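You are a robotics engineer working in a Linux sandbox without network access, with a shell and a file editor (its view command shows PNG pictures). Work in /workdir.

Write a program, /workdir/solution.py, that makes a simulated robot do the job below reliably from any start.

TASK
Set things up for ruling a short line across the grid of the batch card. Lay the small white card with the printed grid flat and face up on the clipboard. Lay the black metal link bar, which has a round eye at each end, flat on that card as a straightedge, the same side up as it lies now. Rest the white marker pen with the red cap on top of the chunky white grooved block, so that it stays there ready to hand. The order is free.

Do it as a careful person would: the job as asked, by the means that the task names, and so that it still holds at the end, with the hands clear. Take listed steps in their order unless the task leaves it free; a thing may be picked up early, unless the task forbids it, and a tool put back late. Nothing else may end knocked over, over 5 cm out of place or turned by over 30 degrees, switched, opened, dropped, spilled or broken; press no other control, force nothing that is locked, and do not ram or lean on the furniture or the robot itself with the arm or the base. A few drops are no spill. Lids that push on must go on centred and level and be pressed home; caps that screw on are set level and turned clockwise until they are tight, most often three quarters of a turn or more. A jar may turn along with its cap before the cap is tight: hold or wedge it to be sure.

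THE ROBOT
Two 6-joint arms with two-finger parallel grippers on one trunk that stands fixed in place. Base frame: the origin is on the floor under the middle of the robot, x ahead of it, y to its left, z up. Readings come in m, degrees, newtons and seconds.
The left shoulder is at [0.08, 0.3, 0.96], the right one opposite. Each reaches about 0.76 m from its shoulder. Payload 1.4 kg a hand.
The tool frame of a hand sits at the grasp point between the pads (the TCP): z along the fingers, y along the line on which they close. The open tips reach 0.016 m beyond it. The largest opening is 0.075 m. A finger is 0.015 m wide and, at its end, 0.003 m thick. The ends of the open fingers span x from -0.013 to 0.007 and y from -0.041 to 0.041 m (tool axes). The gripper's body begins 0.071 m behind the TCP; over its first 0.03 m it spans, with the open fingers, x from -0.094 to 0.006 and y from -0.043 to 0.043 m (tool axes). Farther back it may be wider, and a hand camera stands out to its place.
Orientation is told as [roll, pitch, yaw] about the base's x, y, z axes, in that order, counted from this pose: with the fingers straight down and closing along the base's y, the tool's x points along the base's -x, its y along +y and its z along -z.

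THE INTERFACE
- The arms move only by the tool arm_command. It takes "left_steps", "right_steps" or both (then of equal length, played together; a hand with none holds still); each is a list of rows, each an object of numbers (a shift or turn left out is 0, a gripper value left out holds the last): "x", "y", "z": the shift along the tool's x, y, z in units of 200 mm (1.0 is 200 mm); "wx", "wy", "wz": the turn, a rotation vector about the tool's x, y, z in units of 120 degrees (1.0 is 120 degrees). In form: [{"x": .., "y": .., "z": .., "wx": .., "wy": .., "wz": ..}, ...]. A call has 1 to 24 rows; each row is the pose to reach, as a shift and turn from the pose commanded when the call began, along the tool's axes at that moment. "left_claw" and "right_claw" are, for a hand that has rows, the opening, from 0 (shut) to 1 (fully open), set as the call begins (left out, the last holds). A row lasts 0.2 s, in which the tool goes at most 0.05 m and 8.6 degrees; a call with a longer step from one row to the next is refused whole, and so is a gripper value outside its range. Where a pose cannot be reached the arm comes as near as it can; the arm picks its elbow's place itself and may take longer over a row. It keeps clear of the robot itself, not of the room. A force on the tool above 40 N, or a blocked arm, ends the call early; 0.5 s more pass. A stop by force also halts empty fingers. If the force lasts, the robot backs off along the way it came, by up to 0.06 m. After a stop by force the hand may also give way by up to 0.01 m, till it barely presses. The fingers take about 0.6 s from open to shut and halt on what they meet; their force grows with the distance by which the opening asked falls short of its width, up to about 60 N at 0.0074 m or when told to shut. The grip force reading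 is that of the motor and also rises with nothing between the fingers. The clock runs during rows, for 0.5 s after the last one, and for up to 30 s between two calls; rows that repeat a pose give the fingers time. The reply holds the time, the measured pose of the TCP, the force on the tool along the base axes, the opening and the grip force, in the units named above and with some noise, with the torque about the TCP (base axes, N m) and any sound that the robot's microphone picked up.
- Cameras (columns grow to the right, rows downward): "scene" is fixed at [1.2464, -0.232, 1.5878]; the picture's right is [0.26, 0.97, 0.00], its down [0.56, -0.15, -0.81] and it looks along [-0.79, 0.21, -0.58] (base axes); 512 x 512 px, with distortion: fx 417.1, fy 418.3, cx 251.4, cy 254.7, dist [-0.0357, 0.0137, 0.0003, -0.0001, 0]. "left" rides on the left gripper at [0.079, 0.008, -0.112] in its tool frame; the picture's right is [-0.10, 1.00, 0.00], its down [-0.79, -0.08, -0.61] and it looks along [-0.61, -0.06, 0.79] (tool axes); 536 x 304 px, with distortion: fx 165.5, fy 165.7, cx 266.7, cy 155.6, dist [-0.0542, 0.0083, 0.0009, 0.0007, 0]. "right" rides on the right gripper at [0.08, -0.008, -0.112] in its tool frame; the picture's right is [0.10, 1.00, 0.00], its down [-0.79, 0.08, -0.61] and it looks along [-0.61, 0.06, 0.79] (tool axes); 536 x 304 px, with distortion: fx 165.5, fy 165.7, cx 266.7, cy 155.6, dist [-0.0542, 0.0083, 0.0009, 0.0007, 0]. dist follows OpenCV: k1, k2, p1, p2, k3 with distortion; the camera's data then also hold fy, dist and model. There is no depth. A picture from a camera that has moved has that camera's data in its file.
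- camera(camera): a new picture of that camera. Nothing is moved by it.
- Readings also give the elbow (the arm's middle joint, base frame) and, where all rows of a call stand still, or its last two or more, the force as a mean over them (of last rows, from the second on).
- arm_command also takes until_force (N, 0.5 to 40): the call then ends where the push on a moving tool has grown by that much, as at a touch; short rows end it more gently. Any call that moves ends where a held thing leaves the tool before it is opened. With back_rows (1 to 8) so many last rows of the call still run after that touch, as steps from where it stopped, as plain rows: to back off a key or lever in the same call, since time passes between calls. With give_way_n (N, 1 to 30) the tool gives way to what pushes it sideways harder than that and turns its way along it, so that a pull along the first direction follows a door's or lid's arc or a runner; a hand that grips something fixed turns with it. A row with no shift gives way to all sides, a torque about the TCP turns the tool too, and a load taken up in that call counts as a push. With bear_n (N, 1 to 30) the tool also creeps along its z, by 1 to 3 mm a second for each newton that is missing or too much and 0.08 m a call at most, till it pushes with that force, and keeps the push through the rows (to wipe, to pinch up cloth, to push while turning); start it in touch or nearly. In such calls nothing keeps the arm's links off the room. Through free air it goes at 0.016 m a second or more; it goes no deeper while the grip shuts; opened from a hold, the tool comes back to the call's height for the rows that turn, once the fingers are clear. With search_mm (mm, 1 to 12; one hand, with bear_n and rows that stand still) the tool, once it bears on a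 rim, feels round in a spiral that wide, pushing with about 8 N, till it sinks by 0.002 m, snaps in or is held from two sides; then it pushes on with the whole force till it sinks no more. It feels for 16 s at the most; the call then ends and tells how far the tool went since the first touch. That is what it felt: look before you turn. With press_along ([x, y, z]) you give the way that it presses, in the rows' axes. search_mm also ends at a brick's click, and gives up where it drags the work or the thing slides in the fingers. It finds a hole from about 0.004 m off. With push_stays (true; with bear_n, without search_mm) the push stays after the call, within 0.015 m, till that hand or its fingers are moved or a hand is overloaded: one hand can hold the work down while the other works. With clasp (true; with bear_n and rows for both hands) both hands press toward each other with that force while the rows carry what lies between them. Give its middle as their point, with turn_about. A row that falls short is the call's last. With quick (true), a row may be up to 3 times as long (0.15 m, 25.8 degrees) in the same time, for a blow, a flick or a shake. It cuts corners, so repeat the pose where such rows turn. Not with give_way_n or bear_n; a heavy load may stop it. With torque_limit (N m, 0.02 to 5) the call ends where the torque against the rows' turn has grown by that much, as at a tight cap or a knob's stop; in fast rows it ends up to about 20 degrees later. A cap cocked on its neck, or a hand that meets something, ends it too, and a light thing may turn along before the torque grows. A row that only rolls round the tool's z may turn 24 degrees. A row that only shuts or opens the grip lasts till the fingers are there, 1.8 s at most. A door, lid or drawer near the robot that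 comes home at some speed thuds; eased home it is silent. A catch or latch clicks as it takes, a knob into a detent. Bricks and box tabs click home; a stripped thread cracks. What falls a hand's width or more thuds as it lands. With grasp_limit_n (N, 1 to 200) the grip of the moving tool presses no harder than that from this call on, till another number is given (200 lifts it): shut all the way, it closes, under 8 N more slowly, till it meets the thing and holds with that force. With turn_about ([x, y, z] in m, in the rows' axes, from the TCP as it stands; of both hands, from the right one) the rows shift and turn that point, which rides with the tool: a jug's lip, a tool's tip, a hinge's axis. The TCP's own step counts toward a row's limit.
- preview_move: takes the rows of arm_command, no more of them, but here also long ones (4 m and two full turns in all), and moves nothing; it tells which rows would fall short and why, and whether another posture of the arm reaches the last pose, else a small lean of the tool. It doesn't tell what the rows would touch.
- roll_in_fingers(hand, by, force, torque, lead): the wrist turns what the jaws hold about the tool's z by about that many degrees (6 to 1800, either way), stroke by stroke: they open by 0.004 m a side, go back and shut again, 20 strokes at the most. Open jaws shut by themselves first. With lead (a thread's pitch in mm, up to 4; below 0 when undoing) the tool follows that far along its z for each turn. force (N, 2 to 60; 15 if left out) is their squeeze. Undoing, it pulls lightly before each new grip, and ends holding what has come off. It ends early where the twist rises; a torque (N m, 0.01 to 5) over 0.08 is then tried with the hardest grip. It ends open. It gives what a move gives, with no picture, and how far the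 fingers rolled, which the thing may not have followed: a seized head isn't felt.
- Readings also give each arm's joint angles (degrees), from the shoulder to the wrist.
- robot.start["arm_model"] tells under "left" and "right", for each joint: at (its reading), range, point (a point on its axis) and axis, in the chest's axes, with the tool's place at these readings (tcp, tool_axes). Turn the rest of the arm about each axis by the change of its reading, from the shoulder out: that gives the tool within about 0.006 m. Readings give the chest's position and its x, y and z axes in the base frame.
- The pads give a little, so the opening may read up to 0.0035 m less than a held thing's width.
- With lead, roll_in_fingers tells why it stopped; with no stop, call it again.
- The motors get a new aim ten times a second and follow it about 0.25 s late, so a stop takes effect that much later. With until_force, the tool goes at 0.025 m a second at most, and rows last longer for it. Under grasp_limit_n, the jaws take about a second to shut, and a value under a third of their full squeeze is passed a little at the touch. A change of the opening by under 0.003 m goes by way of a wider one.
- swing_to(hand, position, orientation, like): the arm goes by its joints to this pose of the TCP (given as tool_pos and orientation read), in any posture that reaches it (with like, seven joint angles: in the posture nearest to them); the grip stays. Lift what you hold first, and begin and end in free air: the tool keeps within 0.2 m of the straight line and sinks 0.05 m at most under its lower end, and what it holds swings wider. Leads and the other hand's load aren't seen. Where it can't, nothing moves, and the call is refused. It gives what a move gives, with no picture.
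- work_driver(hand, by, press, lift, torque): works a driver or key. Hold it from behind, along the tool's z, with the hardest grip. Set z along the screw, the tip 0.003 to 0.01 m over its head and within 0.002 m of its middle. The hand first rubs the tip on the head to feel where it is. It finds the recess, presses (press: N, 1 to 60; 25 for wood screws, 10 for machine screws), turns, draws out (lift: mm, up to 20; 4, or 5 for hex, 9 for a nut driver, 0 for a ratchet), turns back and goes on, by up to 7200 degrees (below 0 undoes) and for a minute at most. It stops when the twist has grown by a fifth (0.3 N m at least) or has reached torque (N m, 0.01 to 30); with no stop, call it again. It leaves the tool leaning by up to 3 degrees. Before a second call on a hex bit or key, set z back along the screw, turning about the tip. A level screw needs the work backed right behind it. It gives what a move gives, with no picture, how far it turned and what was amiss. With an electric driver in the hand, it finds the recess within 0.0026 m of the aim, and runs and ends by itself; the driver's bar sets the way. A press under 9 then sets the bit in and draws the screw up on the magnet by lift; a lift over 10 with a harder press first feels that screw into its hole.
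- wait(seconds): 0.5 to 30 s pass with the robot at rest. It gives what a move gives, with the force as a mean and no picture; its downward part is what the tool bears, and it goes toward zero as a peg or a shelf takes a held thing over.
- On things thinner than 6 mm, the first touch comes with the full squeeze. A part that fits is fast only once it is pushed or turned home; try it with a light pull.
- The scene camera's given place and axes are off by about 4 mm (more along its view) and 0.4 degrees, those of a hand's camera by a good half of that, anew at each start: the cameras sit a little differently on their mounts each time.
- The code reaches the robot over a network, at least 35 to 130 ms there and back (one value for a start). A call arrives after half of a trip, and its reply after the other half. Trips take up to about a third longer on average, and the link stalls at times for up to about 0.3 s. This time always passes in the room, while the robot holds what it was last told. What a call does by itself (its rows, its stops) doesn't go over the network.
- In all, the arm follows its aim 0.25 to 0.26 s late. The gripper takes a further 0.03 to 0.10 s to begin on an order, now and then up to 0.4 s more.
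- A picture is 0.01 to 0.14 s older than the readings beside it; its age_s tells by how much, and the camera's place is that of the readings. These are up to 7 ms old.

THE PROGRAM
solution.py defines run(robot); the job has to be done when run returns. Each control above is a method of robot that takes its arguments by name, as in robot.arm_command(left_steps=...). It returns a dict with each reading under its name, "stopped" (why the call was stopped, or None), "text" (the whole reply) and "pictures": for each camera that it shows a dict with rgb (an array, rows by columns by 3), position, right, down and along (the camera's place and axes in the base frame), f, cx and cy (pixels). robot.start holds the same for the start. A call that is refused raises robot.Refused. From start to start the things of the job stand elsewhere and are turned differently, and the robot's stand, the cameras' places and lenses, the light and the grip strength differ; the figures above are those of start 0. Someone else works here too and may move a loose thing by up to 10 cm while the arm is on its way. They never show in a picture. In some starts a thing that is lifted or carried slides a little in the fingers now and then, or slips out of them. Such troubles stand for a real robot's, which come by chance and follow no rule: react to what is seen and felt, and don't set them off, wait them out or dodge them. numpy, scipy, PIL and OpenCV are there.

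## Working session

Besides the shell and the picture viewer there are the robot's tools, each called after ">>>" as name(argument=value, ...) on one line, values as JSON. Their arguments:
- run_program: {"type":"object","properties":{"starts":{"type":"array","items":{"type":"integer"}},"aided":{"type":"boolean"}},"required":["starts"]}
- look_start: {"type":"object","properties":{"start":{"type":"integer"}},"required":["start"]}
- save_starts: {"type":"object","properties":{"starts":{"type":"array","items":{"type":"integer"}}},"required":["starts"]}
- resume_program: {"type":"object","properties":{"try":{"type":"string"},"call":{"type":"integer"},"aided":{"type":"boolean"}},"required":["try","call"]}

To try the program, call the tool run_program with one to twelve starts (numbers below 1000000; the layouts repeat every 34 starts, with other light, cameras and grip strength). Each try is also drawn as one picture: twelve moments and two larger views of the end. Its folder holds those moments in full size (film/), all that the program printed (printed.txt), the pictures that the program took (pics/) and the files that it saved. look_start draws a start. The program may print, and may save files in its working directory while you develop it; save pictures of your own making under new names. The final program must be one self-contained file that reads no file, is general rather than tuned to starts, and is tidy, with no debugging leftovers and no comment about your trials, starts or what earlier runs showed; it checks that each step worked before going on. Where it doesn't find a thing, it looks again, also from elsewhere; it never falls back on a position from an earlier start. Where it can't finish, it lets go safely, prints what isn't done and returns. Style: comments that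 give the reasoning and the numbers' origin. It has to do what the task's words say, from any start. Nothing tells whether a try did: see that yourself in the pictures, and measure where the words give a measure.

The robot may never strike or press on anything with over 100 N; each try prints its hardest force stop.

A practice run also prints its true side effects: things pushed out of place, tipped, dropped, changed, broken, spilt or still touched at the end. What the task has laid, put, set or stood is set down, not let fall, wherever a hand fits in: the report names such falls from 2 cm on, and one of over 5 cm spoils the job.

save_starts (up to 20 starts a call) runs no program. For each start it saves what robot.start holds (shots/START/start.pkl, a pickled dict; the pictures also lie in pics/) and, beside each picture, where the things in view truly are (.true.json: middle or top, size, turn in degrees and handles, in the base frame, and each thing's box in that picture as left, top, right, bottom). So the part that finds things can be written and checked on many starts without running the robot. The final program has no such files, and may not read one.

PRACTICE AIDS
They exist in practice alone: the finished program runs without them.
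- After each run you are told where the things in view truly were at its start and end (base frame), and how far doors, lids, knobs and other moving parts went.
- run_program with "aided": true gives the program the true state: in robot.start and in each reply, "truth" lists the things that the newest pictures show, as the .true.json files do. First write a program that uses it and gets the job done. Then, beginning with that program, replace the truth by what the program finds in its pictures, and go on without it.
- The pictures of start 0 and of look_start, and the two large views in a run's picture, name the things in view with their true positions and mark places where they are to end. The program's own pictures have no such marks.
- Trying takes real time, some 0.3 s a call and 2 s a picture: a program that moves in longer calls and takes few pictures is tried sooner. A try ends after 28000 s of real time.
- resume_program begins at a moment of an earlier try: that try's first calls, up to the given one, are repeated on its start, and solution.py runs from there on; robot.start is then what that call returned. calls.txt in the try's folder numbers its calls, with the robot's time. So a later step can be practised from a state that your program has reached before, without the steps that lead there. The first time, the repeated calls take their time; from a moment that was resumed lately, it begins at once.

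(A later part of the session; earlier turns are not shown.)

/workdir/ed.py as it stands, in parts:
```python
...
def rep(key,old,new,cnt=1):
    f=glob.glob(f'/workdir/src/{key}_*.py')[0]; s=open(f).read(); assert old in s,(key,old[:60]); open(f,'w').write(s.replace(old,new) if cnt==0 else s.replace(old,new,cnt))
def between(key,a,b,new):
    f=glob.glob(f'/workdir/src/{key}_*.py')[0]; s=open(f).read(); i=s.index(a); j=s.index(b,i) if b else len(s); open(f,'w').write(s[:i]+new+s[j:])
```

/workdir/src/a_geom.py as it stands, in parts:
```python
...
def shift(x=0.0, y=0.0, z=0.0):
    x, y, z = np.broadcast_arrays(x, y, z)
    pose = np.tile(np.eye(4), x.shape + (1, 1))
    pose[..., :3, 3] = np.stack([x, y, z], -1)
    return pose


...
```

```bash
cd /workdir && cat src/e_arm.py src/f_job.py
```

```text
# ------------------------------------------------------------------------------------------
# Moving an arm
# ------------------------------------------------------------------------------------------

FULL_OPENING = 0.075
STEADY_REACH = 0.02                  # with less reach to spare the arm begins to wobble


def finger_points(width):
    """Points along the fingers' outer edges, in tool axes."""
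    return np.vstack([np.linspace(finger[1], finger[base], 6)
                      for finger in finger_corners(width) for base in (3, 5)])


# The rest of the hand as balls (x, y, z, radius) in tool axes: body, camera, wrist.
HAND_BALLS = np.vstack([grid([-0.004, -0.044, -0.084], [-0.038, 0, 0.038], [-0.08, -0.1], 0.01),
                        grid(0.079, [-0.016, 0.016], -0.112, 0.02),
                        grid(-0.044, 0, [-0.13, -0.17, -0.21], 0.042)])


def clearance(poses, points, boxes, radii=0.0):
    """For each pose, the least distance from the points that ride with it to the boxes."""
    least = np.full(poses.shape[:-2], np.inf)
    for pose, low, high in boxes:
        local = apply(np.float32(inverse(pose) @ poses), np.float32(points))
        outside = np.maximum(np.float32(low) - local, local - np.float32(high))
        distance = norm(np.maximum(outside, 0), axis=-1) + np.minimum(outside.max(-1), 0)
        least = np.minimum(least, (distance - radii).min(-1))
    return least


def fine_way(poses):
    """The straight lines from each pose to the next, in steps of 3 mm or 2 degrees."""
    way = [poses[0]]
    for start, end in zip(poses, poses[1:]):
        count = int(apart(end, start) / 0.003) + 1
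        way.extend(moved(start, np.outer(np.arange(1, count + 1) / count, difference(end, start))))
    return np.array(way)


class Arm:
    """Takes true poses, and turns them into commands for the soft, slightly miscalibrated arm."""

    def __init__(self, world, hand):
        self.world, self.hand = world, hand
        self.command = self.reading              # rows count from the last commanded pose
        self.calibrated = False
        self.least_width = 0.0                   # fingers that close further have lost their load

    @property
    def reading(self):
        return read_pose(self.world.reply, self.hand)

    @property
    def pose(self):
        return self.world.true_pose(self.hand, self.reading)

    @property
    def width(self):
        return self.world.reply[self.hand + "_width"]

    @property
    def holding(self):
        return len(self.world.loads[self.hand]) > 0

    def reach(self, poses):
        """Reach to spare at these poses in m, below 0 if they cannot be reached, be it by the arm
        as it is or as its controller takes it to be. A degree from a joint's limit counts as 2 mm."""
        angles, spare = joints(self.hand, np.stack([poses, self.world.reading_for(self.hand, poses)]))
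        return np.minimum(spare, (JOINT_LIMITS - abs(angles)).min(-1) / 500).min(0)

    def raised(self, pose, by):
        """The pose lifted, and drawn in or tilted forward as far as elbow and wrist need up there."""
        inward, tilt = grid(np.arange(0, 0.16, 0.002), np.arange(0, 31, 2)).T
        ahead, left, up = turn("z", heading_to(self.hand, place(pose)))[:3, :3].T
        poses = moved(pose, np.hstack([by * up - np.outer(inward, ahead), -np.outer(tilt, left)]))
        angles, spare = joints(self.hand, np.stack([poses, self.world.reading_for(self.hand, poses)]))
        spare = np.minimum(spare, (JOINT_LIMITS[3] - angles[..., 3]) / 250).min(0)
        return poses[np.argmax(np.minimum(spare, min(0.006 + by / 5, STEADY_REACH)) - inward / 50 - tilt / 5000)]

    def play(self, commands, opening=None, **options):
        """Send commanded poses as rows, 24 to a call. False if a call was cut short."""
        if opening is not None:
            options[self.hand + "_claw"] = float(np.clip(opening / FULL_OPENING, 0, 1))
        # A row beyond a joint's range would end the call.
        commands = tool_pose(self.hand, joints(self.hand, np.array(commands))[0].clip(1 - JOINT_LIMITS, JOINT_LIMITS - 1))
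        for part in np.split(commands, range(24, len(commands), 24)):
            rows = difference(inverse(self.command) @ part, np.eye(4)) / np.repeat([0.2, 120], 3)
            options[self.hand + "_steps"] = [dict(zip(("x", "y", "z", "wx", "wy", "wz"), row)) for row in rows.tolist()]
            reply = self.world.reply = self.world.robot.arm_command(**options)
            if self.holding and (self.width < self.least_width or "left the tool" in reply["text"]):
                self.world.loads[self.hand] = NO_LOAD
            if reply["stopped"] or "out of reach" in reply["text"]:
                # The reply tells where a stop leaves the command: at the tool, or beside it on the way.
                way = fine_way([self.command, *part])
                at_tool = "the measured one" in reply["text"]
                self.command = self.reading if at_tool else way[apart(way, self.reading).argmin()]
                return False
            self.command = part[-1]
        return True

    def follow(self, commands, step, **options):
        """Through these commanded poses at up to step metres a row, starting and ending gently."""
        way = fine_way([self.command, *commands])
        changes, angles = difference(way[1:], way[:-1]), joints(self.hand, way)[0]
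        # Near full stretch a few mm are many degrees at the elbow, and what the joints are off
        # from their readings changes fast. The hand strays by centimetres if that is hurried.
        offsets = joints(self.hand, self.world.true_pose(self.hand, way))[0] - angles
        rows = np.cumsum(np.max([norm(changes[:, :3], axis=1) / step, norm(changes[:, 3:], axis=1) / min(8.0, 500 * step),
                                 abs(np.diff(angles[:, 2])) / 8, abs(np.diff(offsets, axis=0)).max(1) / 0.8], 0) + 1e-9)
        count = int(rows[-1]) + 1
        speeds = np.convolve(np.ones(count), np.ones(min(count, 5)))         # the arm sways once in five rows
        reached = np.interp(np.cumsum(speeds) / speeds.sum() * rows[-1], np.r_[0, rows], np.arange(len(way)))
        index = np.minimum(reached.astype(int), len(changes) - 1)
        return self.play(moved(way[index], changes[index] * (reached - index)[:, None]), **options)

    def move(self, *poses, step=0.03, **options):
        """Through these poses on straight lines; friction leaves the hand up to a centimetre off."""
        return self.follow(self.world.reading_for(self.hand, np.array(poses)), step, **options)

    def nudge(self, *poses, step=0.01, **options):
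        """Like move, but keeps the lead that the command has over the hand, so it ends closer."""
        lead = np.clip(difference(self.command, self.reading), *np.outer([-1, 1], np.repeat([0.025, 7], 3)))
        return self.follow(moved(self.world.reading_for(self.hand, np.array(poses)), lead), step, **options)

    def settle(self, pose, height_within=0.008):
        """Close in on a pose. Friction leaves a dead band of 8 mm in height but of only 2 mm
        across, so the height is left alone unless it matters."""
        for _ in range(4):
            miss = difference(pose, self.pose)
            miss[2] *= abs(miss[2]) > height_within
            miss[3:] *= norm(miss[3:]) > 1.5
            if norm(miss) < 0.002:
                break
            self.nudge(moved(self.pose, miss))

    def grip(self, opening, **options):
        self.world.loads[self.hand] = NO_LOAD
        return self.play([self.command] * 4, opening, **options)

    def take(self, load, widths, force):
        """Shut the fingers. They hold the load if they come to rest between these two widths."""
        if self.grip(0, grasp_limit_n=force) and widths[0] < self.width < widths[1]:
            self.world.loads[self.hand], self.least_width = load, widths[0]
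        return self.holding

    def travel(self, goal, but=(), **options):
        """Up, across and down, everywhere as low as leaves 2.5 cm of room, as one carries what may
        be dropped. The way across is straight in the joints, so all of it can be reached."""
        world, boxes = self.world, self.world.obstacles(but)
        points = np.vstack([finger_points(self.width), finger_points(options.get("opening", self.width)),
                            world.loads[self.hand]])
        heights = BENCH_TOP + np.arange(0.04, 0.18, 0.015)
        ends = np.array([[self.raised(pose, max(0, height - place(pose)[2])) for height in heights]
                         for pose in (self.pose, goal)])
        angles = joints(self.hand, world.reading_for(self.hand, ends))[0]
        ways = world.true_pose(self.hand, tool_pose(self.hand, np.linspace(*angles, 24)))     # one for each height
        room = np.minimum(clearance(ways, points, boxes), clearance(ways, HAND_BALLS[:, :3], boxes, HAND_BALLS[:, 3]))
        needed = heights[np.argmax(np.minimum(room, 0.025) - heights / 100, 1)]
        # Ramps at 45 degrees lead up to and down from each obstacle, with a step to spare.
        along = np.r_[0, np.cumsum(apart(ways[1:, 0], ways[:-1, 0]))]
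        levels = np.interp((maximum_filter(needed, 3) - abs(along - along[:, None])).max(1), heights, range(len(heights)))
        below, above = (ways[range(len(ways)), rounded(levels).astype(int)] for rounded in (np.floor, np.ceil))
        return self.move(*moved(below, difference(above, below) * (levels % 1)[:, None]), goal, step=0.04, **options)

    def touch_down(self, pose):
        """Lower the hand to this pose and on, till the command is past the dead band and the hand
        sinks no more. At 0.5 N a mm that presses with about 3 N, less than the force readings
        could show. Returns how far above the pose the hand came to rest."""
        lead = difference(self.command, self.reading) * (1, 1, 0, 0, 0, 0)
        self.follow([moved(self.world.reading_for(self.hand, pose), lead)], 0.008)
        for _ in range(9):
            before = self.pose
            miss = np.clip(difference(pose, before), -0.003, 0.003)
            self.follow([shift(miss[0] / 2, miss[1] / 2, -0.005) @ self.command], 0.01)
            if difference(before, self.pose)[2] < 0.0015 and difference(self.reading, self.command)[2] > 0.012:
                break
        return difference(self.pose, pose)[2]

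    def ease_off(self):
        """Take the push off whatever the hand rests on, without moving it."""
        self.follow([self.reading], 0.01)


# ------------------------------------------------------------------------------------------
# Looking round
# ------------------------------------------------------------------------------------------


class NotDone(Exception):
    """A part of the job cannot be finished."""


def corners(name, inset=0.0):
    x, y = np.subtract(HALF_SIZE[name], inset)
    return grid([-x, x], [-y, y], 0)


def hand_room(world, poses, width, but=()):
    """How clear the hand is of everything; the fingertips may touch the bench's top."""
    boxes = world.obstacles(but)
    return np.minimum(clearance(poses, finger_points(width), boxes[1:]),
                      clearance(poses, HAND_BALLS[:, :3], boxes, HAND_BALLS[:, 3]))


def look_at(arm, point, roll=0.0, radius=0.075):
    """Take a picture from the pose that shows a circle round a point largest."""
    x, y, z, tilt = grid(np.arange(-0.24, 0.09, 0.02), np.arange(-0.16, 0.17, 0.02),
                         [1.0, 1.03, 1.06, 1.09], np.arange(5, 51, 5)).T
    poses = shift(point[0] + x, point[1] + y, z) @ pointing(heading_to(arm.hand, point), tilt, roll)
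    poses = poses[arm.reach(poses) > STEADY_REACH]
    poses = poses[hand_room(arm.world, poses, FULL_OPENING) > 0.025]
    if len(poses):
        cameras = poses @ arm.world.mounts[arm.hand]
        seen = apply(inverse(cameras), point + np.array(arc(0, radius, 0)))
        across, down = (np.degrees(np.arctan2(seen[..., i], seen[..., 2])) for i in (0, 1))
        # The picture begins 42 degrees above its middle, and the fingers at the middle.
        outside = np.maximum(np.maximum(abs(across) - 48, abs(down + 19) - 20), 0).max(-1)
        rays = place(cameras) - point
        arm.travel(poses[np.argmax(np.log(rays[:, 2] / norm(rays, axis=1)**2) - outside / 10)], opening=FULL_OPENING)
    return arm.world.look(arm.hand)


def find(arm, name):
    """Record a thing from a fresh, close picture, and return that. It is sought where it was
    last, then with the scene camera, then all along the arm's half of the bench."""
    world = arm.world

    def look(pose, roll=0.0):
        if name in world.SLOTS:                  # the large things need a wider view
            return look_at(arm, place(pose) + (0, 0, 0.04), roll, 0.13)
        return look_at(arm, place(pose), roll)

    def close_views():
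        for roll in (0, 90, -90) if name in world.things else ():
            yield look(world.things[name], roll)
        for view in other_views():
            if world.spot(view, name, None, any_form=True):
                yield look(world.things[name])

    def other_views():
        arm.travel(parked(arm))
        yield world.look("scene")
        for x, y in grid([0.1, 0.2], {"left": [-0.07, -0.22, -0.4], "right": [-0.73, -0.55, -0.4]}[arm.hand]):
            yield look(world.things["bench"] @ shift(x, y))

    for view in close_views():
        if world.spot(view, name, any_form=True):
            return view
    raise NotDone(f"the {name} cannot be found")


def confirm(world, view, name):
    """Check that a thing is still there, in this picture or else with the scene camera."""
    return world.spot(view, name, 0) or world.spot(world.look("scene"), name)


def survey(left, right):
    """Find the bench and what lies on it. The scene camera stands anywhere in the room, so an
    arm may be in its way: it looks again once the arms are parked, and then the hands look."""
    world = left.world

    def views():
        yield world.look("scene")
        for arm in (left, right):                # the hands begin below the bench's top
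            arm.move(shift(z=0.1) @ arm.pose, parked(arm))
        yield world.look("scene")
        for hand in ARM_FOOT:
            if "bench" not in world.things:
                yield world.look(hand)

    for view in views():
        if "bench" not in world.things:
            # The robot stands square to the bench, with the corner somewhere ahead of its left arm.
            score, bench = view.search(SHAPES["bench"], lambda x, y, yaw: lying(x, y, BENCH_TOP, yaw),
                                       (0.35, 0.2, 0), (0.7, 0.62, 0), view.clear)
            if score < GOOD_FIT["bench"]:
                continue
            world.note("bench", bench)
        for name in ("block", "clipboard"):
            if name not in world.things:
                world.spot(view, name)
    if "bench" not in world.things:
        raise NotDone("the bench cannot be found")
    for name in ("block", "clipboard"):
        if name not in world.things:
            find(left, name)
    view = world.look("scene")
    for name in ("card", "link", "marker"):
        world.spot(view, name)


def calibrate(arm):
    """Pictures with the wrist rolled both ways tell the joints' offsets apart."""
    point = place(arm.world.things["bench"] @ shift(0.07, {"left": -0.2, "right": -0.62}[arm.hand]))
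    for roll in (0, 80, -80):
        look_at(arm, point, roll)
    arm.calibrated = True


def bring_over(arm, name, landing, support=None):
    """Carry the held thing to 3 cm above landing(), and follow its support if that has been moved."""
    for _ in range(3):
        aim = landing()
        arrived = arm.travel(arm.raised(aim, 0.03), [name])
        if not arm.holding:
            break
        view = arm.world.look(arm.hand)
        if support:
            confirm(arm.world, view, support)
        if arrived and apart(landing(), aim) < 0.025:
            break
    return arm.holding


def note_fall(arm, name, grip):
    """A thing that has slipped out is first sought right under the hand."""
    pose = arm.pose @ inverse(grip)
    arm.world.things[name] = lying(*place(pose)[:2], BENCH_TOP, yaw_of(pose))


def parked(arm):
    """In front of its shoulder, short of the bench, where the other arm never comes."""
    return shift(0.3, ARM_FOOT[arm.hand][1] * 1.1, 1.01) @ pointing(0, 15)


# ------------------------------------------------------------------------------------------
# The card. It is wider than the fingers open and too thin to pinch off the bench, so it is
# slid out over the front edge with a fingertip and taken by the part that overhangs.
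# ------------------------------------------------------------------------------------------

CARD_FACE = grid(np.linspace(-1, 1, 64), np.linspace(-1, 1, 39), 0) * (*HALF_SIZE["card"], 0)    # 2 mm apart
CARD_THICKNESS = 0.0015
TIP = (0.003, 0.0, 0.016)            # the middle of the shut fingertips, in tool axes
PINCH_OPENING = 0.055                # keeps the lower finger above the rim's lower edge
STAND_OFF = 0.04                     # from the pinch, to clear the overhang on the way down


def with_tip_at(point, orientation):
    return shift(*np.moveaxis(point, -1, 0)) @ orientation @ shift(*np.negative(TIP))


def plan_press(arm, way, support_edge):
    """The pose in which the shut fingers best press on the card to draw it by this shift."""
    world, card = arm.world, arm.world.things["card"]
    # From 45 degrees of tilt on, the finger rides on its smooth back edge instead of its pad,
    # unless the hand is rolled sideways. Pressing adds up to 6 degrees.
    x, y, swerve, tilt, roll = np.vstack([
        grid(np.linspace(-0.05, 0.05, 11), np.linspace(-0.025, 0.025, 7), range(-40, 41, 20), tilts, rolls)
        for tilts, rolls in ((range(15, 36, 5), 0), (range(20, 46, 5), [-85, 85]))]).T
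    spots = place(card @ shift(x, y, CARD_THICKNESS))
    poses = with_tip_at(spots, pointing(heading_to(arm.hand, place(card)) + swerve, tilt, roll))
    stroke = np.stack([poses, shift(*way) @ poses])
    # The finger creeps ahead on the card by about a third of the way, so it starts at the back.
    on_card = HALF_SIZE["card"] - abs(world.local("card", [spots, spots + (*way / 3, 0)])[..., :2])
    merit = (np.minimum(spots[:, 0] + min(1.4 * way[0], 0) - support_edge, 0.045)
             + np.minimum(on_card.min((0, 2)), 0.025) / 2
             + 5 * np.minimum(arm.reach(stroke).min(0), STEADY_REACH)
             + 3 * np.minimum(hand_room(world, stroke, 0).min(0), 0.012)
             - (tilt + abs(swerve) + abs(roll)) / 1e4)
    print("press", swerve[merit.argmax()], tilt[merit.argmax()], roll[merit.argmax()], merit.max().round(3))  #DBG
    return poses[merit.argmax()]


def slide_card(arm, way_to_go, support_edge):
    """Press on the card and draw it along, watching it. way_to_go(world) gives the shift still
    needed. The finger stays 2 cm behind x = support_edge, or the card would tip over that edge."""
    world = arm.world
    card, way = world.things["card"], way_to_go(world)
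    press = plan_press(arm, way, support_edge)
    arm.travel(arm.raised(press, 0.03), opening=0.002)
    seen = world.spot(world.look(arm.hand), "card")
    drift = difference(world.things["card"], card)
    if not seen or norm(drift[:2]) > 0.015:
        return
    arm.touch_down(shift(*drift[:2]) @ press)
    for _ in range(7):
        way, tip = way_to_go(world), apply(arm.pose, [TIP])
        way *= min(1, 0.045 / (norm(way) + 1e-9))
        if (norm(way) < 0.003 or tip[0, 0] + way[0] < support_edge + 0.02
                or (HALF_SIZE["card"] - abs(world.local("card", tip)[0, :2])).min() < 0.005):
            break
        arm.follow([shift(*way) @ arm.command], 0.008)
        if not world.spot(world.look(arm.hand), "card", 0.06):
            break
    arm.ease_off()
    arm.move(arm.raised(arm.pose, 0.04), step=0.015)


def way_to_overhang(world):
    """The shift that leaves the card sticking out between the red tag and the fixture: by 22 mm
    when it lies along the edge, which keeps its middle 16 mm inside, and by up to 28 mm otherwise."""
    card = inverse(world.things["bench"]) @ world.things["card"]
    x, y, _ = place(card)
    extent = x - apply(card, corners("card"))[:, 0].min()
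    return np.array([max(extent - 0.028, 0.016) - x, np.clip(y, -0.76, -0.7) - y])


def card_goal(world, yaw):
    """Where the card should lie when turned so: on the clipboard's near side, for a lead crosses
    its far side, and as far left as the clip allows, for the left arm has to reach it."""
    board = world.things["clipboard"]
    board = lying(*place(board)[:2], PAPER_TOP, wrap(yaw_of(board), 180))
    extent = apply(turn("z", yaw - yaw_of(board)), corners("card")).max(-2)
    x = np.maximum(extent[..., 0] - 0.106, -0.055)
    return board @ lying(x, 0.095 - extent[..., 1], 0, yaw - yaw_of(board))


def letting_go(tip, heading, roll):
    """The hand stood up steeply and 3 cm open, with the lower fingertip just above this point."""
    orientation = pointing(heading, 42, roll)
    return with_tip_at(tip + (0, 0, 0.004), orientation) @ shift(y=0.015 * np.sign(orientation[..., 2, 1]))


def plan_pinch(arm):
    """The pinch and the turn in the air that best line the card up with the left arm, which can
    lay the link only roughly pointing away from its shoulder. Returns pose, heading, roll, turn."""
    world = arm.world
    card = world.things["card"]
    face = apply(card, CARD_FACE)
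    middle = np.average(face, 0, np.maximum(-world.local("bench", face)[:, 0], 0))       # of the overhang
    front = middle[0] - world.local("bench", [middle])[0, 0]
    rim = face[abs(face[:, 1] - middle[1]) < 0.002, 0].min()
    spot = np.array([min(front - 0.003, rim + 0.024), middle[1], BENCH_TOP])
    heading, tilt, roll, turned = grid(range(-35, 36, 5), range(62, 83, 4), [-90, 90], range(-60, 141, 5)).T
    pinches = with_tip_at(spot + (0, 0, 0.005), pointing(heading, tilt, roll))
    goals = card_goal(world, yaw_of(card) + turned)
    tips = place(goals @ inverse(card) @ shift(*spot))
    skew = wrap(yaw_of(goals) - heading_to("left", place(card_goal(world, -30.0))), 180)
    cost = (skew / 12)**2 + (heading / 18)**2 + ((82 - tilt) / 15)**2
    for poses, width in ((pinches, PINCH_OPENING), (shift(-STAND_OFF) @ pinches, PINCH_OPENING),
                         (with_tip_at(tips + (0, 0, 0.04), pointing(heading + turned, 64, roll)), 0),
                         (shift(z=0.01) @ letting_go(tips, heading + turned, roll), 0)):
        cost += (np.maximum(0.01 - arm.reach(poses), 0) / 0.003)**2
        cost += (np.maximum(0.015 - hand_room(world, poses, width), 0) / 0.004)**2
    best = cost.argmin()
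    print("pinch", heading[best], tilt[best], roll[best], turned[best], round(cost[best], 1), "goal", place(goals[best]) * 1000, yaw_of(goals[best]).round())  #DBG
    return pinches[best], heading[best], roll[best], turned[best]


def pinch_card(arm, pinch, level):
    """Take the overhang, one finger above and one below. Returns the tool's pose in the card's
    frame, in which it has the level orientation, or None if the fingers have missed."""
    world = arm.world
    before = shift(-STAND_OFF) @ pinch
    arm.grip(0, grasp_limit_n=200)
    empty = arm.width                            # the card adds little more than a millimetre to this
    arm.travel(shift(z=0.06) @ before, opening=PINCH_OPENING)
    world.look(arm.hand)
    arm.move(before)
    world.look(arm.hand)
    arm.settle(before, 0.004)
    if not arm.nudge(pinch) or difference(arm.command, arm.reading)[0] > 0.005:
        arm.move(shift(-0.008) @ arm.pose)       # the lower finger has met the bench's rim
    world.look(arm.hand)  #DBG
    grip = inverse(world.things["card"]) @ with_tip_at(np.append(apply(arm.pose, [TIP])[0, :2], BENCH_TOP), level)
    if not arm.take(apply(inverse(grip), corners("card")), (empty + 0.0005, empty + 0.008), 200):
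        arm.grip(PINCH_OPENING)
        arm.move(before, shift(z=0.06) @ before, step=0.015)
        return None
    # In over the bench at once, so that the card cannot fall to the floor.
    arm.move(shift(0.01, 0, 0.04) @ pinch, shift(0.05, 0, 0.065) @ pinch, step=0.015)
    return grip


def carry_card(arm):
    """Take the card from the bench's edge to the clipboard."""
    world = arm.world
    pinch, heading, roll, turned = plan_pinch(arm)
    grip = pinch_card(arm, pinch, pointing(heading, 90, roll))
    if not arm.holding:
        return
    heading, yaw = heading + turned, yaw_of(world.things["card"]) + turned
    length, ahead = world.loads[arm.hand][:, 2].max() - TIP[2], turn("z", heading)[:3, 0]

    def landing():
        """The far edge lands first, with the card as flat as the hand's body allows."""
        slopes = np.arange(18.0, 36, 2)
        rise = np.outer(1 - np.cos(np.radians(slopes)), ahead) + np.outer(np.sin(np.radians(slopes)), (0, 0, 1))
        poses = with_tip_at(apply(card_goal(world, yaw) @ grip, [TIP]) + length * rise, pointing(heading, 90 - slopes, roll))
        return poses[np.argmax(np.minimum(hand_room(world, poses, 0), 0.018) + np.minimum(arm.reach(poses), 0.005))]

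    if bring_over(arm, "card", landing, "clipboard"):
        arm.nudge(landing())
        arm.settle(landing(), 0.003)
    if not arm.holding:
        return note_fall(arm, "card", grip)
    world.look(arm.hand)  #DBG
    # The near edge rides down on the lower finger, which is then stood up steeply and drawn
    # away: on a shallow slope the pad's friction would take the card along.
    world.things["card"] = card_goal(world, yaw)
    steep = letting_go(apply(world.things["card"] @ grip, [TIP])[0], heading, roll)
    arm.grip(0.012)
    arm.nudge(steep, step=0.006, opening=0.03)
    world.look(arm.hand)  #DBG
    arm.nudge(shift(*-0.04 * ahead[:2], 0.008) @ steep)
    world.look(arm.hand)  #DBG
    arm.move(arm.raised(arm.pose, 0.05))


def way_to_goal(world):
    return place(card_goal(world, yaw_of(world.things["card"])) - world.things["card"])[:2]


def lay_card(arm):
    """Each round looks where the card is and does the next thing, which also mends any mishap."""
    world, corrections = arm.world, 0
    for _ in range(14):
        confirm(world, find(arm, "card"), "clipboard")
        face = world.local("clipboard", apply(world.things["card"], CARD_FACE))
        past_rim = (abs(face[:, :2]) - HALF_SIZE["clipboard"]).max(1)
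        if past_rim.min() < -0.015:
            flat = past_rim.max() < 0 and clearance(np.eye(4), face, [(np.eye(4), *CLIP)]) > 0
            # Near its goal it is handiest for the left arm, but that is not worth more than two tries.
            if flat and (corrections > 1 or (abs(way_to_goal(world)) < (0.02, 0.025)).all()):
                return
            slide_card(arm, way_to_goal, place(world.things["clipboard"])[0] - HALF_SIZE["clipboard"][0])
            corrections += 1
        elif way_to_overhang(world)[0] < -0.005 or abs(way_to_overhang(world)[1]) > 0.02:
            slide_card(arm, way_to_overhang, place(world.things["bench"])[0])
        else:
            carry_card(arm)
    raise NotDone("it cannot be got to lie flat there")
```

```bash
cd /workdir && cat src/g_rods.py src/h_run.py; cat harness.py devsol.py devdrop.py ed.py sm.sh
```

```text
# ------------------------------------------------------------------------------------------
# Link and marker. They lie near the end of the left arm's reach, where the hand has to be
# tilted forward and can turn but little, so the grip is chosen to suit both ends of the way.
# ------------------------------------------------------------------------------------------

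# Where a thing can be held: (place along it, width there, greatest skew of the fingers, cost).
# Near its centre of mass is best. The link's round eyes can be gripped askew, to draw it nearer.
SHANK_HOLDS = [(0.01, 0.02, 0, 0), (-0.004, 0.0187, 0, 1.5), (-0.018, 0.0173, 0, 4)]
LINK_HOLDS = SHANK_HOLDS + [(-0.0485, 0.022, 30, 12), (0.043, 0.032, 45, 12)]
EDGE_HOLDS = [(x, 0.014, 0, cost) for x, _, _, cost in LINK_HOLDS[:4]]
HOLDS = {"link": LINK_HOLDS, "link, bush down": LINK_HOLDS, "link, bush left": EDGE_HOLDS, "link, bush right": EDGE_HOLDS,
         "marker": [(x / 1000, 0.018, 0, (x / 22)**2) for x in (-52, -40, -25, -12, 0, 8, 33, 43, 54)]}
# A link that lies wrong is let go rolled by so many degrees, past its balance (about 32 degrees
# on edge, 40 upside down), so that it tips a quarter turn toward the right side up.
TIPPING = {"link, bush left": [50], "link, bush right": [-50], "link, bush down": [-56, 56]}
MIDDLE_HEIGHT = {"link": 0.007, "marker": 0.009}
EASY_LEAN = {"link": 8, "marker": 14}            # a round barrel minds a sideways lean less
SUPPORT = {"card": "clipboard", "link": "card", "marker": "block"}
CHEAP_ENOUGH, HOPELESS = 9, 200


def grips(name, form):
    """Tool poses in the thing's frame with the lower fingertip on the bench; widths; costs."""
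    along, width, cost, skew, end, tilt, lean = np.vstack([
        grid(x, width, cost, np.arange(-skew, skew + 1, 15), [0, 180], np.arange(-15, 52, 3), np.arange(-45, 46, 5))
        for x, width, skew, cost in HOLDS[form]]).T
    leaned = lying(along, 0, MIDDLE_HEIGHT[name], end + skew) @ turn("x", lean)
    poses = leaned @ pointing(0, tilt) @ shift(0, 0, -0.01)
    lowest = apply(poses, [(0.007, 0, 0.016), (-0.005, 0, 0.016)])[..., 2].min(1) - abs(poses[:, 2, 1]) * (width / 2 + 0.003)
    poses[:, :3, 3] -= leaned[:, :3, 2] * (lowest / leaned[:, 2, 2])[:, None]
    return poses, width, cost + (lean / EASY_LEAN[name])**2 + (skew / 30)**2 + ((tilt - 28) / 35)**2


def awkwardness(arm, poses, widths, but):
    """A cost for hand poses that are nearly out of reach or close to something."""
    reach, room = arm.reach(poses), np.full(poses.shape[:-2], -1.0)
    widths = np.broadcast_to(widths, room.shape)
    for width in np.unique(widths):
        chosen = (widths == width) & (reach > 0.001)
        room[chosen] = hand_room(arm.world, poses[chosen], width, but)
    return (np.maximum(STEADY_REACH - reach, 0) / 0.008)**2 + (np.maximum(0.012 - room, 0) / 0.004)**2


def final_places(world, name):
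    """Poses in which the thing may end, and their costs."""
    if world.forms[name] in TIPPING:             # round the card there is room for the hand to lean
        x, skew, roll = grid([-0.02, 0, 0.02], np.arange(0, 360, 15), TIPPING[world.forms[name]]).T
        return (world.things["card"] @ lying(x, 0, 0.009, skew) @ turn("x", roll),
                (wrap(skew, 180) / 60)**2 + (x / 0.02)**2)
    if name == "link":                           # along the card; up to 24 degrees off it still lies wholly on it
        x, y, skew, end = grid([-0.008, 0, 0.008], 0, np.arange(-42, 43, 6), [0, 180]).T
        return world.things["card"] @ lying(x, y, CARD_THICKNESS, skew + end), (skew / 12)**2 + (x / 0.008)**2
    x, end = grid(np.arange(-0.04, 0.041, 0.01), [0, 180]).T         # along the block's low lane
    return world.things["block"] @ lying(x, -0.02, BLOCK_TOP - BENCH_TOP, end), (x / 0.035)**2


def handy_places(world, name):
    """Free places on the bench at which the thing can be gripped anew, and their costs."""
    x, y, skew, end = grid(np.arange(0.075, 0.24, 0.03), np.arange(-0.13, -0.04, 0.02), np.arange(-60, 61, 20), [0, 180]).T
    poses = world.things["bench"] @ lying(x, y, 0, skew + end)
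    outline = grid(np.linspace(-1, 1, 9), [-1, 1], 0) * (*HALF_SIZE[name], 0)
    room = clearance(poses, outline, world.obstacles([name])[1:])
    cost = ((skew / 12)**2 + (np.maximum(place(poses)[:, 0] - 0.62, 0) / 0.02)**2 + ((y + 0.07) / 0.03)**2
            + (np.maximum(0.04 - room, 0) / 0.01)**2 + norm(place(poses - world.things[name]), axis=1) / 0.1)
    keep = np.flatnonzero(room > 0.008)
    keep = keep[np.argsort(cost[keep] - (skew[keep] / 12)**2)[:84]]
    return poses[keep], cost[keep]


def rated_places(arm, name, places, poses, widths):
    """The places, and the cost of laying the thing there with each of these grips."""
    goals, costs = places(arm.world, name)
    but = [name, SUPPORT[name]] if places is final_places else [name]
    return goals, (costs + awkwardness(arm, goals[:, None] @ poses, widths + 0.01, but).T).T


def plan_move(arm, name, places):
    """The cheapest (cost, grip, width) that takes the thing from where it lies to one of the places."""
    poses, widths, costs = grips(name, arm.world.forms[name])
    costs = costs + awkwardness(arm, arm.world.things[name] @ poses, widths + 0.018, [name])
    keep = np.argsort(costs)[:500]
    poses, widths = poses[keep], widths[keep]
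    costs = costs[keep] + rated_places(arm, name, places, poses, widths)[1].min(0, initial=1e9)
    return costs.min(), poses[costs.argmin()], widths[costs.argmin()]

def choose_move(arm, name, detoured):
    """The (places, grip, width) for the next move: straight to where the thing belongs, or by
    way of a handier place on the bench. One such detour mostly does all that a detour can."""
    (cost, grip, width), places = plan_move(arm, name, final_places), final_places
    if cost > CHEAP_ENOUGH * (6 if detoured else 1):
        nearer = plan_move(arm, name, handy_places)
        if nearer[0] < cost - 3:
            (cost, grip, width), places = nearer, handy_places
    print("pick", arm.world.forms[name], round(cost, 1), places.__name__, place(grip) * 1000, np.degrees(np.arcsin(grip[2, 1])).round(), np.degrees(np.arctan2(-grip[2, 0], -grip[2, 2])).round())  #DBG
    if cost > HOPELESS:
        raise NotDone("it lies where the hand cannot get at it")
    return places, grip, width


def pick_up(arm, name, grip, width, insist):
    """Grip the thing and lift it. False if it has to be sought anew."""
    world = arm.world
    thing = world.things[name]

    def opened(by):
        """The pose that keeps the lower finger of a leaning hand on the bench."""
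        return shift(z=abs(grip[2, 1]) * by / 2) @ world.things[name] @ grip

    play = max((0.036, 0.028, 0.022, 0.018), key=lambda by: min(hand_room(world, opened(by), width + by, [name]), 0.01))
    hover = arm.raised(opened(play), 0.04)
    arm.travel(hover, opening=width + play)
    # Glare can hide the thing from just this angle; if it keeps turning up here, the fingers will tell.
    seen = any(world.spot(world.look(camera), name) for camera in (arm.hand, "scene"))
    if not (seen or insist) or apart(world.things[name], thing) > 0.018:
        return False
    world.handled.add(name)
    arm.settle(arm.raised(opened(play), 0.025))
    if arm.touch_down(opened(play)) > 0.01:      # a finger stands on the thing
        arm.move(hover)
        return False
    world.look(arm.hand)  #DBG
    if abs(grip[2, 1]) > 0.2:
        arm.grip(width + 0.006)
        arm.touch_down(opened(0.006))
    if not arm.take(apply(inverse(grip), body(name)), (0.009, width + 0.009), 12):
        arm.grip(width + play)
    arm.move(hover, step=0.012)
    return arm.holding


def set_down(arm, name, grip, places):
    """Carry the thing to the best of the places, lower it till it rests, and let go.
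    False if it slips out before."""
    world, width = arm.world, arm.width

    def landing():
        """Should its support have been moved out of reach, the thing goes back on the bench."""
        goals, costs = rated_places(arm, name, places, grip, width)
        if costs.min(initial=1e9) > HOPELESS:
            return world.things[name] @ grip
        return goals[costs.argmin()] @ grip

    if bring_over(arm, name, landing, SUPPORT[name] if places is final_places else None):
        goal = landing()
        arm.settle(arm.raised(goal, 0.015))
        if arm.holding:
            arm.touch_down(goal)
            arm.ease_off()
            world.look(arm.hand)  #DBG
            world.things[name] = goal @ inverse(grip)
    laid = arm.holding
    if not laid:
        note_fall(arm, name, grip)
    arm.grip(width + 0.012)
    # A leaning hand leaves along its fingers, for the lower one lies under the thing's flank.
    side = arm.pose[:3, 1]
    away = shift(*0.025 * ((0, 0, 1) - side * side[2])) @ arm.pose
    arm.nudge(arm.raised(away, 0), arm.raised(away, 0.025))
    return laid


def in_place(world, name):
    if name == "link":                           # both eyes rest on the card
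        eyes = world.local("card", apply(world.things["link"], [(-0.0485, 0, 0), (0.043, 0, 0)]))
        return (abs(eyes[:, :2]) < HALF_SIZE["card"]).all() and world.forms["link"] == "link"
    ends = world.local("block", apply(world.things["marker"], [(-0.04, 0, 0), (0.04, 0, 0)]))
    return (abs(ends[:, :2]) < HALF_SIZE["block"]).all() and ends[0, 2] > 0.03


def lay_rod(arm, name):
    """As with the card, each round begins with a look at where the thing really is. One that has
    slipped is set down anew even if it has fallen into its place."""
    world, laid, detoured = arm.world, True, False
    find(arm, SUPPORT[name])
    for rounds in range(10):
        view = find(arm, name)
        if laid and in_place(world, name):
            if not confirm(world, view, SUPPORT[name]):
                find(arm, SUPPORT[name])
            if in_place(world, name):
                return
        places, grip, width = choose_move(arm, name, detoured)
        if pick_up(arm, name, grip, width, insist=rounds > 1):
            laid = set_down(arm, name, grip, places)
            detoured = laid and places is handy_places
    raise NotDone("it cannot be got to stay there")


# ------------------------------------------------------------------------------------------
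# The whole job
# ------------------------------------------------------------------------------------------


def withdraw(arm):
    """Set down whatever is still held, right where it is, and clear the bench."""
    if arm.holding:
        for _ in range(5):
            if arm.touch_down(arm.pose) > -0.02:
                break
        arm.grip(arm.width + 0.02)
    if apart(arm.pose, parked(arm)) > 0.04:
        arm.travel(parked(arm))


def attempt(arm, name):
    """Do one part of the job. Returns what keeps it from being done, or None."""
    try:
        if not arm.calibrated:
            calibrate(arm)
        if name == "card":
            lay_card(arm)
        else:
            lay_rod(arm, name)
    except (NotDone, arm.world.robot.Refused) as trouble:
        withdraw(arm)
        return trouble


def run(robot):
    world = World(robot)
    left, right = Arm(world, "left"), Arm(world, "right")
    try:
        survey(left, right)
    except (NotDone, robot.Refused) as trouble:
        print(f"Nothing is done: {trouble}.")
        return
    troubles = {"card": attempt(right, "card")}
    withdraw(right)
    # The nearer of the two goes first, for the hand reaches over it to the other.
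    rods = sorted(("link", "marker"), key=lambda name: place(world.things.get(name, shift(1.0)))[0])
    if troubles["card"]:
        rods, troubles["link"] = ["marker"], "the card is not in its place"
    for name in rods + rods[:-1]:                # the first is checked once more at the end
        troubles[name] = attempt(left, name)
    withdraw(left)
    for name, trouble in troubles.items():
        print(f"NOT DONE: the {name} is not on the {SUPPORT[name]}: {trouble}." if trouble else
              f"The {name} is on the {SUPPORT[name]}.")
import sys,pickle,glob,traceback,numpy as np
np.set_printoptions(precision=1,suppress=True,linewidth=220)
def source(names=None): return ''.join(open(f).read() for f in sorted(glob.glob('/workdir/src/*.py')) if names is None or f.split('/')[-1][0] in names)
N={'clipboard':'clipboard','block':'white nest block','card':'index card','link':'link arm','marker':'marker pen'}
class Rec:
    def __init__(s,robot): s.r=robot; s.log=[('start',{},robot.start)]; s.Refused=robot.Refused; s.start=robot.start; s.T={}; s.upd(robot.start)
    def upd(s,r):
        s.now={t['name']:t for t in r.get('truth',[])}; s.T.update(s.now)
    def __getattr__(s,n):
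        def f(**k):
            r=getattr(s.r,n)(**k); s.log.append((n,k,r)); s.upd(r); return r
        return f
    def tr(s,n):
        t=s.now.get(N[n]); return f"{n}={t['centre']} y{t['yaw']} t{t['tilt']}" if t else n+'=?'
    def save(s): pickle.dump(s.log,open('log.pkl','wb'))
def instrument(G):
    A=G['Arm']; play=A.play
    def p2(s,c,opening=None,**k):
        r=play(s,c,opening,**k); rep=s.world.reply; lead=G['difference'](s.command,s.reading)
        who='/'.join(f.name for f in traceback.extract_stack()[-5:-1] if f.name not in('p3','follow','run','<module>','main'))
        print(f"  [{len(s.world.robot.log)-1}] {rep['time_s']:.0f}s {who} n{len(c)}",G['place'](s.pose)*1000,'lead',lead[:3]*1000,f"{np.linalg.norm(lead[3:]):.1f}",'F',np.round(rep[s.hand+'_ft_force']).astype(int),'w',round(s.width*1000,1),rep[s.hand+'_finger_force'],rep['stopped'] or '',*[l for l in rep['text'].split('\n') if not l.startswith(('left_','right_','chest','time','left joints','right joints','truth'))])
        return r
    A.play=p2
    W=G['World']; look=W.look
    def l2(s,cam):
        v=look(s,cam); v.entry=s.robot.log[-1][1]; s.robot.log[-1][1].update(pose=v.pose,things=dict(s.things),fit=v.fit,width=s.reply.get(cam+'_width'),finds=[])
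        print(f"  [{len(s.robot.log)-1}] look {cam} fit {v.fit:.2f}",s.state[s.SLOTS[cam]][-6:]*([1000]*3+[1]*3)); return v
    W.look=l2
    spot=W.spot
    def s2(s,v,name,*a,**k):
        ok=spot(s,v,name,*a,**k); sc,p,form=s.last_score; t=s.robot.now.get(N[name]); P=G['place'](p)
        v.entry["finds"].append((form,sc,p))
        print(f"      spot {form} {'ok' if ok else 'NO'} {sc:.2f}",P*1000,f"{G['yaw_of'](p):.0f}",*(('err',(P[:2]-t['centre'][:2])*1000,f"{G['wrap'](G['yaw_of'](p)-t.get('yaw',0)):.0f} tilt {t.get('tilt')} z {t['centre'][2]}") if t else ()))
        return ok
    W.spot=s2
    def l3(s,cam):
        old=dict(s.robot.T); v=l2(s,cam)
        for n,m in N.items():
            t=s.robot.now.get(m); o=s.__dict__.setdefault('_t',{}).get(m,old.get(m))
            if t: s._t[m]=t
            if t and o and (np.abs(np.subtract(t['centre'],o['centre'])).max()>.0015 or t.get('yaw')!=o.get('yaw') or t.get('tilt')!=o.get('tilt')): print('      TRUE',s.robot.tr(n))
        return v
    W.look=l3
def main(G,robot):
    out=sys.stdout; sys.stdout=open('out.txt','w',1); r=Rec(robot)
    try: G['real_run'](r)
    except Exception: traceback.print_exc(file=sys.stdout); print(traceback.format_exc()[-120:],file=out)
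    finally: r.save()
def restore(G,robot,run,call):
    """world and arms as they were after that call of a run (through the logs of resumed runs too)"""
    import os
    class R:
        def camera(s,camera): return s.r
        def wait(s,seconds): return s.last
    f=f'/workdir/v/st_{run}_{call}.pkl'
    if not os.path.exists(f):
        L=pickle.load(open(f'/workdir/runs/{run}/log.pkl','rb')); rb=R(); rb.last=rb.start=L[0][2]; w=G['World'](rb); cmd={h:G['read_pose'](rb.start,h) for h in('left','right')}
        for n,k,rep in L[:call+1]:
            if n=='arm_command':
                rb.last=w.reply=rep; h='left' if 'left_steps' in k else 'right'; r=k[h+'_steps'][-1]
                cmd[h]=G['read_pose'](rep,h) if rep['stopped'] else cmd[h]@G['moved'](np.eye(4),np.array([r[a] for a in("x","y","z","wx","wy","wz")])*np.repeat([.2,120],3))
            if n=='camera' and 'block' in k['things']:
                if not w.things:
                    for m in('bench','clipboard','block'): w.note(m,k['things'][m])
                rb.r=rep; w.look(k['camera'])
                for m in('card','link','marker'):
                    if m in k['things']: w.things[m]=k['things'][m]
                for m,sc,p in k['finds']:
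                    if sc>.7 and m in('card','link','marker'): w.things[m]=p
        del w.robot; pickle.dump((w.__dict__,cmd),open(f,'wb'))
    d,cmd=pickle.load(open(f,'rb')); w=G['World'].__new__(G['World']); w.forms={n:n for n in N}; w.handled=set(); w.__dict__.update(d); w.robot=robot
    arms={h:G['Arm'](w,h) for h in cmd}
    for h in cmd: arms[h].command=cmd[h]
    return w,arms
def resumed(G,robot,run,call,f):
    w,arms=restore(G,None,run,call); instrument(G)
    def go(r): w.robot=r; f(w,arms['left'],arms['right'])
    G['real_run']=go; main(G,robot)
def butterfingers(G,plan):
    """test rig: plan = {name: (share of the carry, roll)}; the fingers open there, once"""
    A=G['Arm']; play=A.play; plan=dict(plan)
    def p3(s,c,opening=None,**k):
        f=sys._getframe(1)
        while f and f.f_code.co_name!='bring_over': f=f.f_back
        if f and s.holding and f.f_locals['name'] in plan:
            share,roll=plan.pop(f.f_locals['name']); play(s,c[:max(1,int(len(c)*share))],opening,**k)
            if roll:
                ax=s.command[:3,0]*(1,1,0); ax/=np.linalg.norm(ax); play(s,[G['moved'](s.command,np.r_[0,0,.02,ax*roll]*t) for t in np.linspace(0,1,9)[1:]])
            s.world.loads[s.hand]=G['NO_LOAD']; play(s,[s.command]*3,.05); play(s,[s.command]*3,0); print('      TEST DROP'); return False
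        return play(s,c,opening,**k)
    A.play=p3
import sys; sys.path.insert(0,'/workdir')
import harness
open('all.py','w').write(harness.source())
exec(compile(harness.source(),'all.py','exec')); harness.instrument(globals()); real_run=run
def run(robot): harness.main(globals(),robot)
import sys; sys.path.insert(0,'/workdir')
import harness
open('all.py','w').write(harness.source())
exec(compile(harness.source(),'all.py','exec')); harness.instrument(globals()); real_run=run
def run(robot):
    g=np.random.default_rng(int(abs(robot.start['pictures']['scene']['f'])*1000))
    harness.butterfingers(globals(),{n:(g.uniform(.15,.9),g.uniform(-55,55)*(n=='link')) for n in ('link','marker')})
    harness.main(globals(),robot)
import glob
def rep(key,old,new,cnt=1):
    f=glob.glob(f'/workdir/src/{key}_*.py')[0]; s=open(f).read(); assert old in s,(key,old[:60]); open(f,'w').write(s.replace(old,new) if cnt==0 else s.replace(old,new,cnt))
def between(key,a,b,new):
    f=glob.glob(f'/workdir/src/{key}_*.py')[0]; s=open(f).read(); i=s.index(a); j=s.index(b,i) if b else len(s); open(f,'w').write(s[:i]+new+s[j:])
#!/bin/bash
# sm.sh rundir from to [pattern]: compact log
awk -v a=${2:-0} -v b=${3:-9999} '{ if (match($0,/^  \[[0-9]+\]/)) n=substr($0,4,RLENGTH-4)+0; if (n>=a && n<=b) print (match($0,/^  \[/)?"":n" ") $0 }' runs/$1/out.txt | grep -E "${4:-.}" | sed -E 's/ +/ /g; s/\[ /[/g; s/ \]/]/g; s/([0-9])\.[0-9]?([] ])/\1\2/g; s/lay_(rod|card)\///; s/(fit [0-9.]+) .*/\1/; s/ tilt 0 z [0-9.]+//' | cut -c1-220
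```

```bash
cd /workdir && cp -r src v/src_bak1 && cat > e.py <<'E'
from ed import *
between('g','# Where a thing can be held','# A link that lies wrong','''# Where a thing can be held: (place along it, width there, greatest skew of the fingers, cost).
# Near its centre of mass is best. The link's round eyes can be gripped askew, to draw it nearer.
EYE_HOLDS = [(-0.0485, 0.022, 30, 12), (0.043, 0.032, 45, 12)]
SHANK_HOLDS = [(-0.004, 0.0187, 0, 1.5), (-0.018, 0.0173, 0, 4)]
EDGE_HOLDS = [(x, 0.014, 0, cost) for x, _, _, cost in SHANK_HOLDS + EYE_HOLDS[:1]]
HOLDS = {"link": [(0.006, 0.02, 0, 0)] + SHANK_HOLDS + EYE_HOLDS, "link, bush down": SHANK_HOLDS + EYE_HOLDS,
         "link, bush left": EDGE_HOLDS, "link, bush right": EDGE_HOLDS,
         "marker": [(x / 1000, 0.018, 0, (x / 22)**2) for x in (-52, -40, -25, -12, 0, 8, 33, 43, 54)]}
''')
rep('g','shift(0, 0, -0.01)','shift(0, 0, -0.007)')
E
python e.py; cat fm.py; ./sm.sh 027_start28 60 200 'pick|TEST|TRUE link|NOT|stop|thud| NO |take' | head -60
```

```text
# fm.py run:calls : scores of all link forms in logged pictures
from harness import *
exec(source('abcd'))
for a in sys.argv[1:]:
    r,cs=a.split(':'); L=pickle.load(open(f'runs/{r}/log.pkl','rb'))
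    for c in map(int,cs.split(',')):
        n,k,rep=L[c]; v=View(rep['pictures'][k['camera']]); v.pose=k['pose']; T={}
        for x in L[:c+1]: T.update({t['name']:t for t in x[2].get('truth',[])})
        if k['camera']!='scene':
            m=inverse(read_pose(L[c-1][2],'left'))@v.told
            for part in finger_corners(k['width'])+[[(x,s*y,z) for s in(-1,1) for x,y,z in((0.008,0.046,-0.058),(-0.02,0.06,-0.085),(-0.05,0.06,-0.12))]]: v.clear=v.without(apply(inverse(m),part),v.clear)
        t=T['link arm']; P=lying(*t['centre'],t['yaw']); b=apply(inverse(P),[T['black link arm bush']['centre']])[0]*1000
        w=World.__new__(World); w.things=dict(k['things']); w.forms={'link':'link'}; w.handled={'link'}; w.things['link']=lying(*t['centre'][:2],.9,t['yaw']+90); w.spot(v,'link',any_form=True)
        print(r,c,k['camera'],'bush',b.round(),' | '.join(f"{f[11:] or 'flat'} {s:.2f} d{norm(place(p-P)[:2])*1000:.0f} a{wrap(yaw_of(p)-t['yaw']):.0f}" for s,p,f in w.tried[1:5]))
88 pick link 0 final_places [16 -0 16] 0 39.0
 [93] 169s pick_up/touch_down n7 [515 326 921] lead [-0 1 -5] 0 F [0 0 2] w 56 0 
 [94] 170s pick_up/touch_down n1 [514 326 916] lead [-0 1 -5] 0 F [-1 0 2] w 56 0 
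 [95] 171s pick_up/touch_down n1 [514 326 915] lead [-0 1 -9] 0 F [1 0 6] w 55 0 
 [96] 171s pick_up/touch_down n1 [515 325 915] lead [-0 2 -14] 0 F [-4 0 9] w 56 0 
 [99] 178s pick_up/take/grip n4 [518 325 916] lead [-2 2 -14] 1 F [-2 1 5] w 20 13 
 [100] 180s pick_up/move n9 [513 325 945] lead [2 0 10] 1 F [0 0 -3] w 20 13 
104 TEST DROP
109 TRUE link=[0.572, 0.036, 0.919] y-178 t173
109 spot link, bush left NO 0.69 [436 15 900] 93 err [-135 -20] -89 tilt 173 z 0.919
112 spot link, bush down NO 0.67 [575 35 904] 18 err [3 -0] -164 tilt 173 z 0.919
116 pick link, bush down 13 final_places [49 3 15] 0 48.0
119 spot link, bush down NO 0.59 [692 118 958] 26 err [120 82] -156 tilt 173 z 0.919
 [122] 234s pick_up/touch_down n5 [525 27 922] lead [-3 2 -4] 0 F [7 -6 4] w 67 0 
 [123] 235s pick_up/touch_down n1 [526 30 921] lead [-5 0 -7] 1 F [9 -8 3] w 67 0 
 [124] 236s pick_up/touch_down n1 [527 32 920] lead [-7 -1 -11] 2 F [5 -6 5] w 67 0 
 [125] 236s pick_up/touch_down n1 [527 32 920] lead [-8 -2 -15] 3 F [5 -4 6] w 67 0 
 [128] 242s pick_up/take/grip n4 [525 32 920] lead [-6 -3 -15] 2 F [-1 2 3] w 43 11 
 [129] 243s pick_up/grip n4 [526 31 920] lead [-8 -1 -15] 3 F [-1 1 2] w 68 0 
 [130] 246s pick_up/move n9 [522 32 963] lead [0 0 -4] 0 F [-6 5 -2] w 68 0 
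133 TRUE link=[0.57, 0.039, 0.919] y-179 t173
133 pick link, bush down 12 final_places [49 1 16] 0 39.0
 [138] 267s pick_up/touch_down n5 [529 31 926] lead [-1 0 -6] 0 F [0 -1 3] w 68 0 
 [139] 268s pick_up/touch_down n1 [529 32 926] lead [-3 1 -11] 1 F [4 -5 6] w 68 0 
 [140] 268s pick_up/touch_down n1 [530 32 925] lead [-4 1 -16] 2 F [3 -4 6] w 68 0 
 [143] 274s pick_up/take/grip n4 [528 35 920] lead [-2 -1 -10] 1 F [1 -1 3] w 36 11 
 [144] 277s pick_up/move n9 [522 32 953] lead [2 4 6] 0 F [-3 2 -2] w 32 8 
147 TRUE link=[0.562, -0.045, 0.944] y156 t128
150 TRUE link=[0.559, -0.041, 0.939] y177 t118
159 TRUE link=[0.557, -0.029, 0.931] y-178 t119
164 TRUE link=[0.555, -0.054, 0.921] y-171 t173
164 pick link, bush down 0 final_places [17 -0 17] -5 45.0
167 spot link, bush down NO 0.55 [532 -63 904] 163 err [-22 -9] -26 tilt 173 z 0.921
 [171] 324s pick_up/touch_down n7 [547 -50 937] lead [1 0 -6] 0 F [-5 4 -1] w 57 0 
 [172] 325s pick_up/touch_down n1 [547 -50 931] lead [1 1 -5] 0 F [5 -6 2] w 57 0 
 [173] 326s pick_up/touch_down n1 [548 -50 926] lead [0 2 -5] 0 F [0 -2 2] w 57 0 
 [174] 327s pick_up/touch_down n1 [552 -52 926] lead [-4 5 -10] 1 F [6 -7 3] w 57 0 
 [175] 328s pick_up/touch_down n1 [553 -52 926] lead [-6 6 -15] 2 F [5 -5 4] w 56 0 
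 [178] 334s pick_up/take/grip n4 [552 -52 923] lead [-5 5 -13] 2 F [3 -2 5] w 19 12 
 [179] 336s pick_up/move n10 [524 -40 956] lead [0 -2 14] 1 F [0 1 -3] w 19 11 
182 TRUE link=[0.546, -0.052, 0.948] y162 t128
182 spot card NO 0.42 [553 -49 904] 149 err [3 -1] 0
183 spot card NO 0.51 [671 33 904] -85 err [121 81] 126
190 TRUE link=[0.548, -0.054, 0.926] y162 t128
195 TRUE link=[0.558, -0.029, 0.921] y151 t173
195 pick link, bush down 0 final_places [15 -0 17] 0 36.0
 [200] 372s pick_up/touch_down n5 [540 -18 935] lead [1 1 -6] 0 F [2 -2 2] w 56 0 
```

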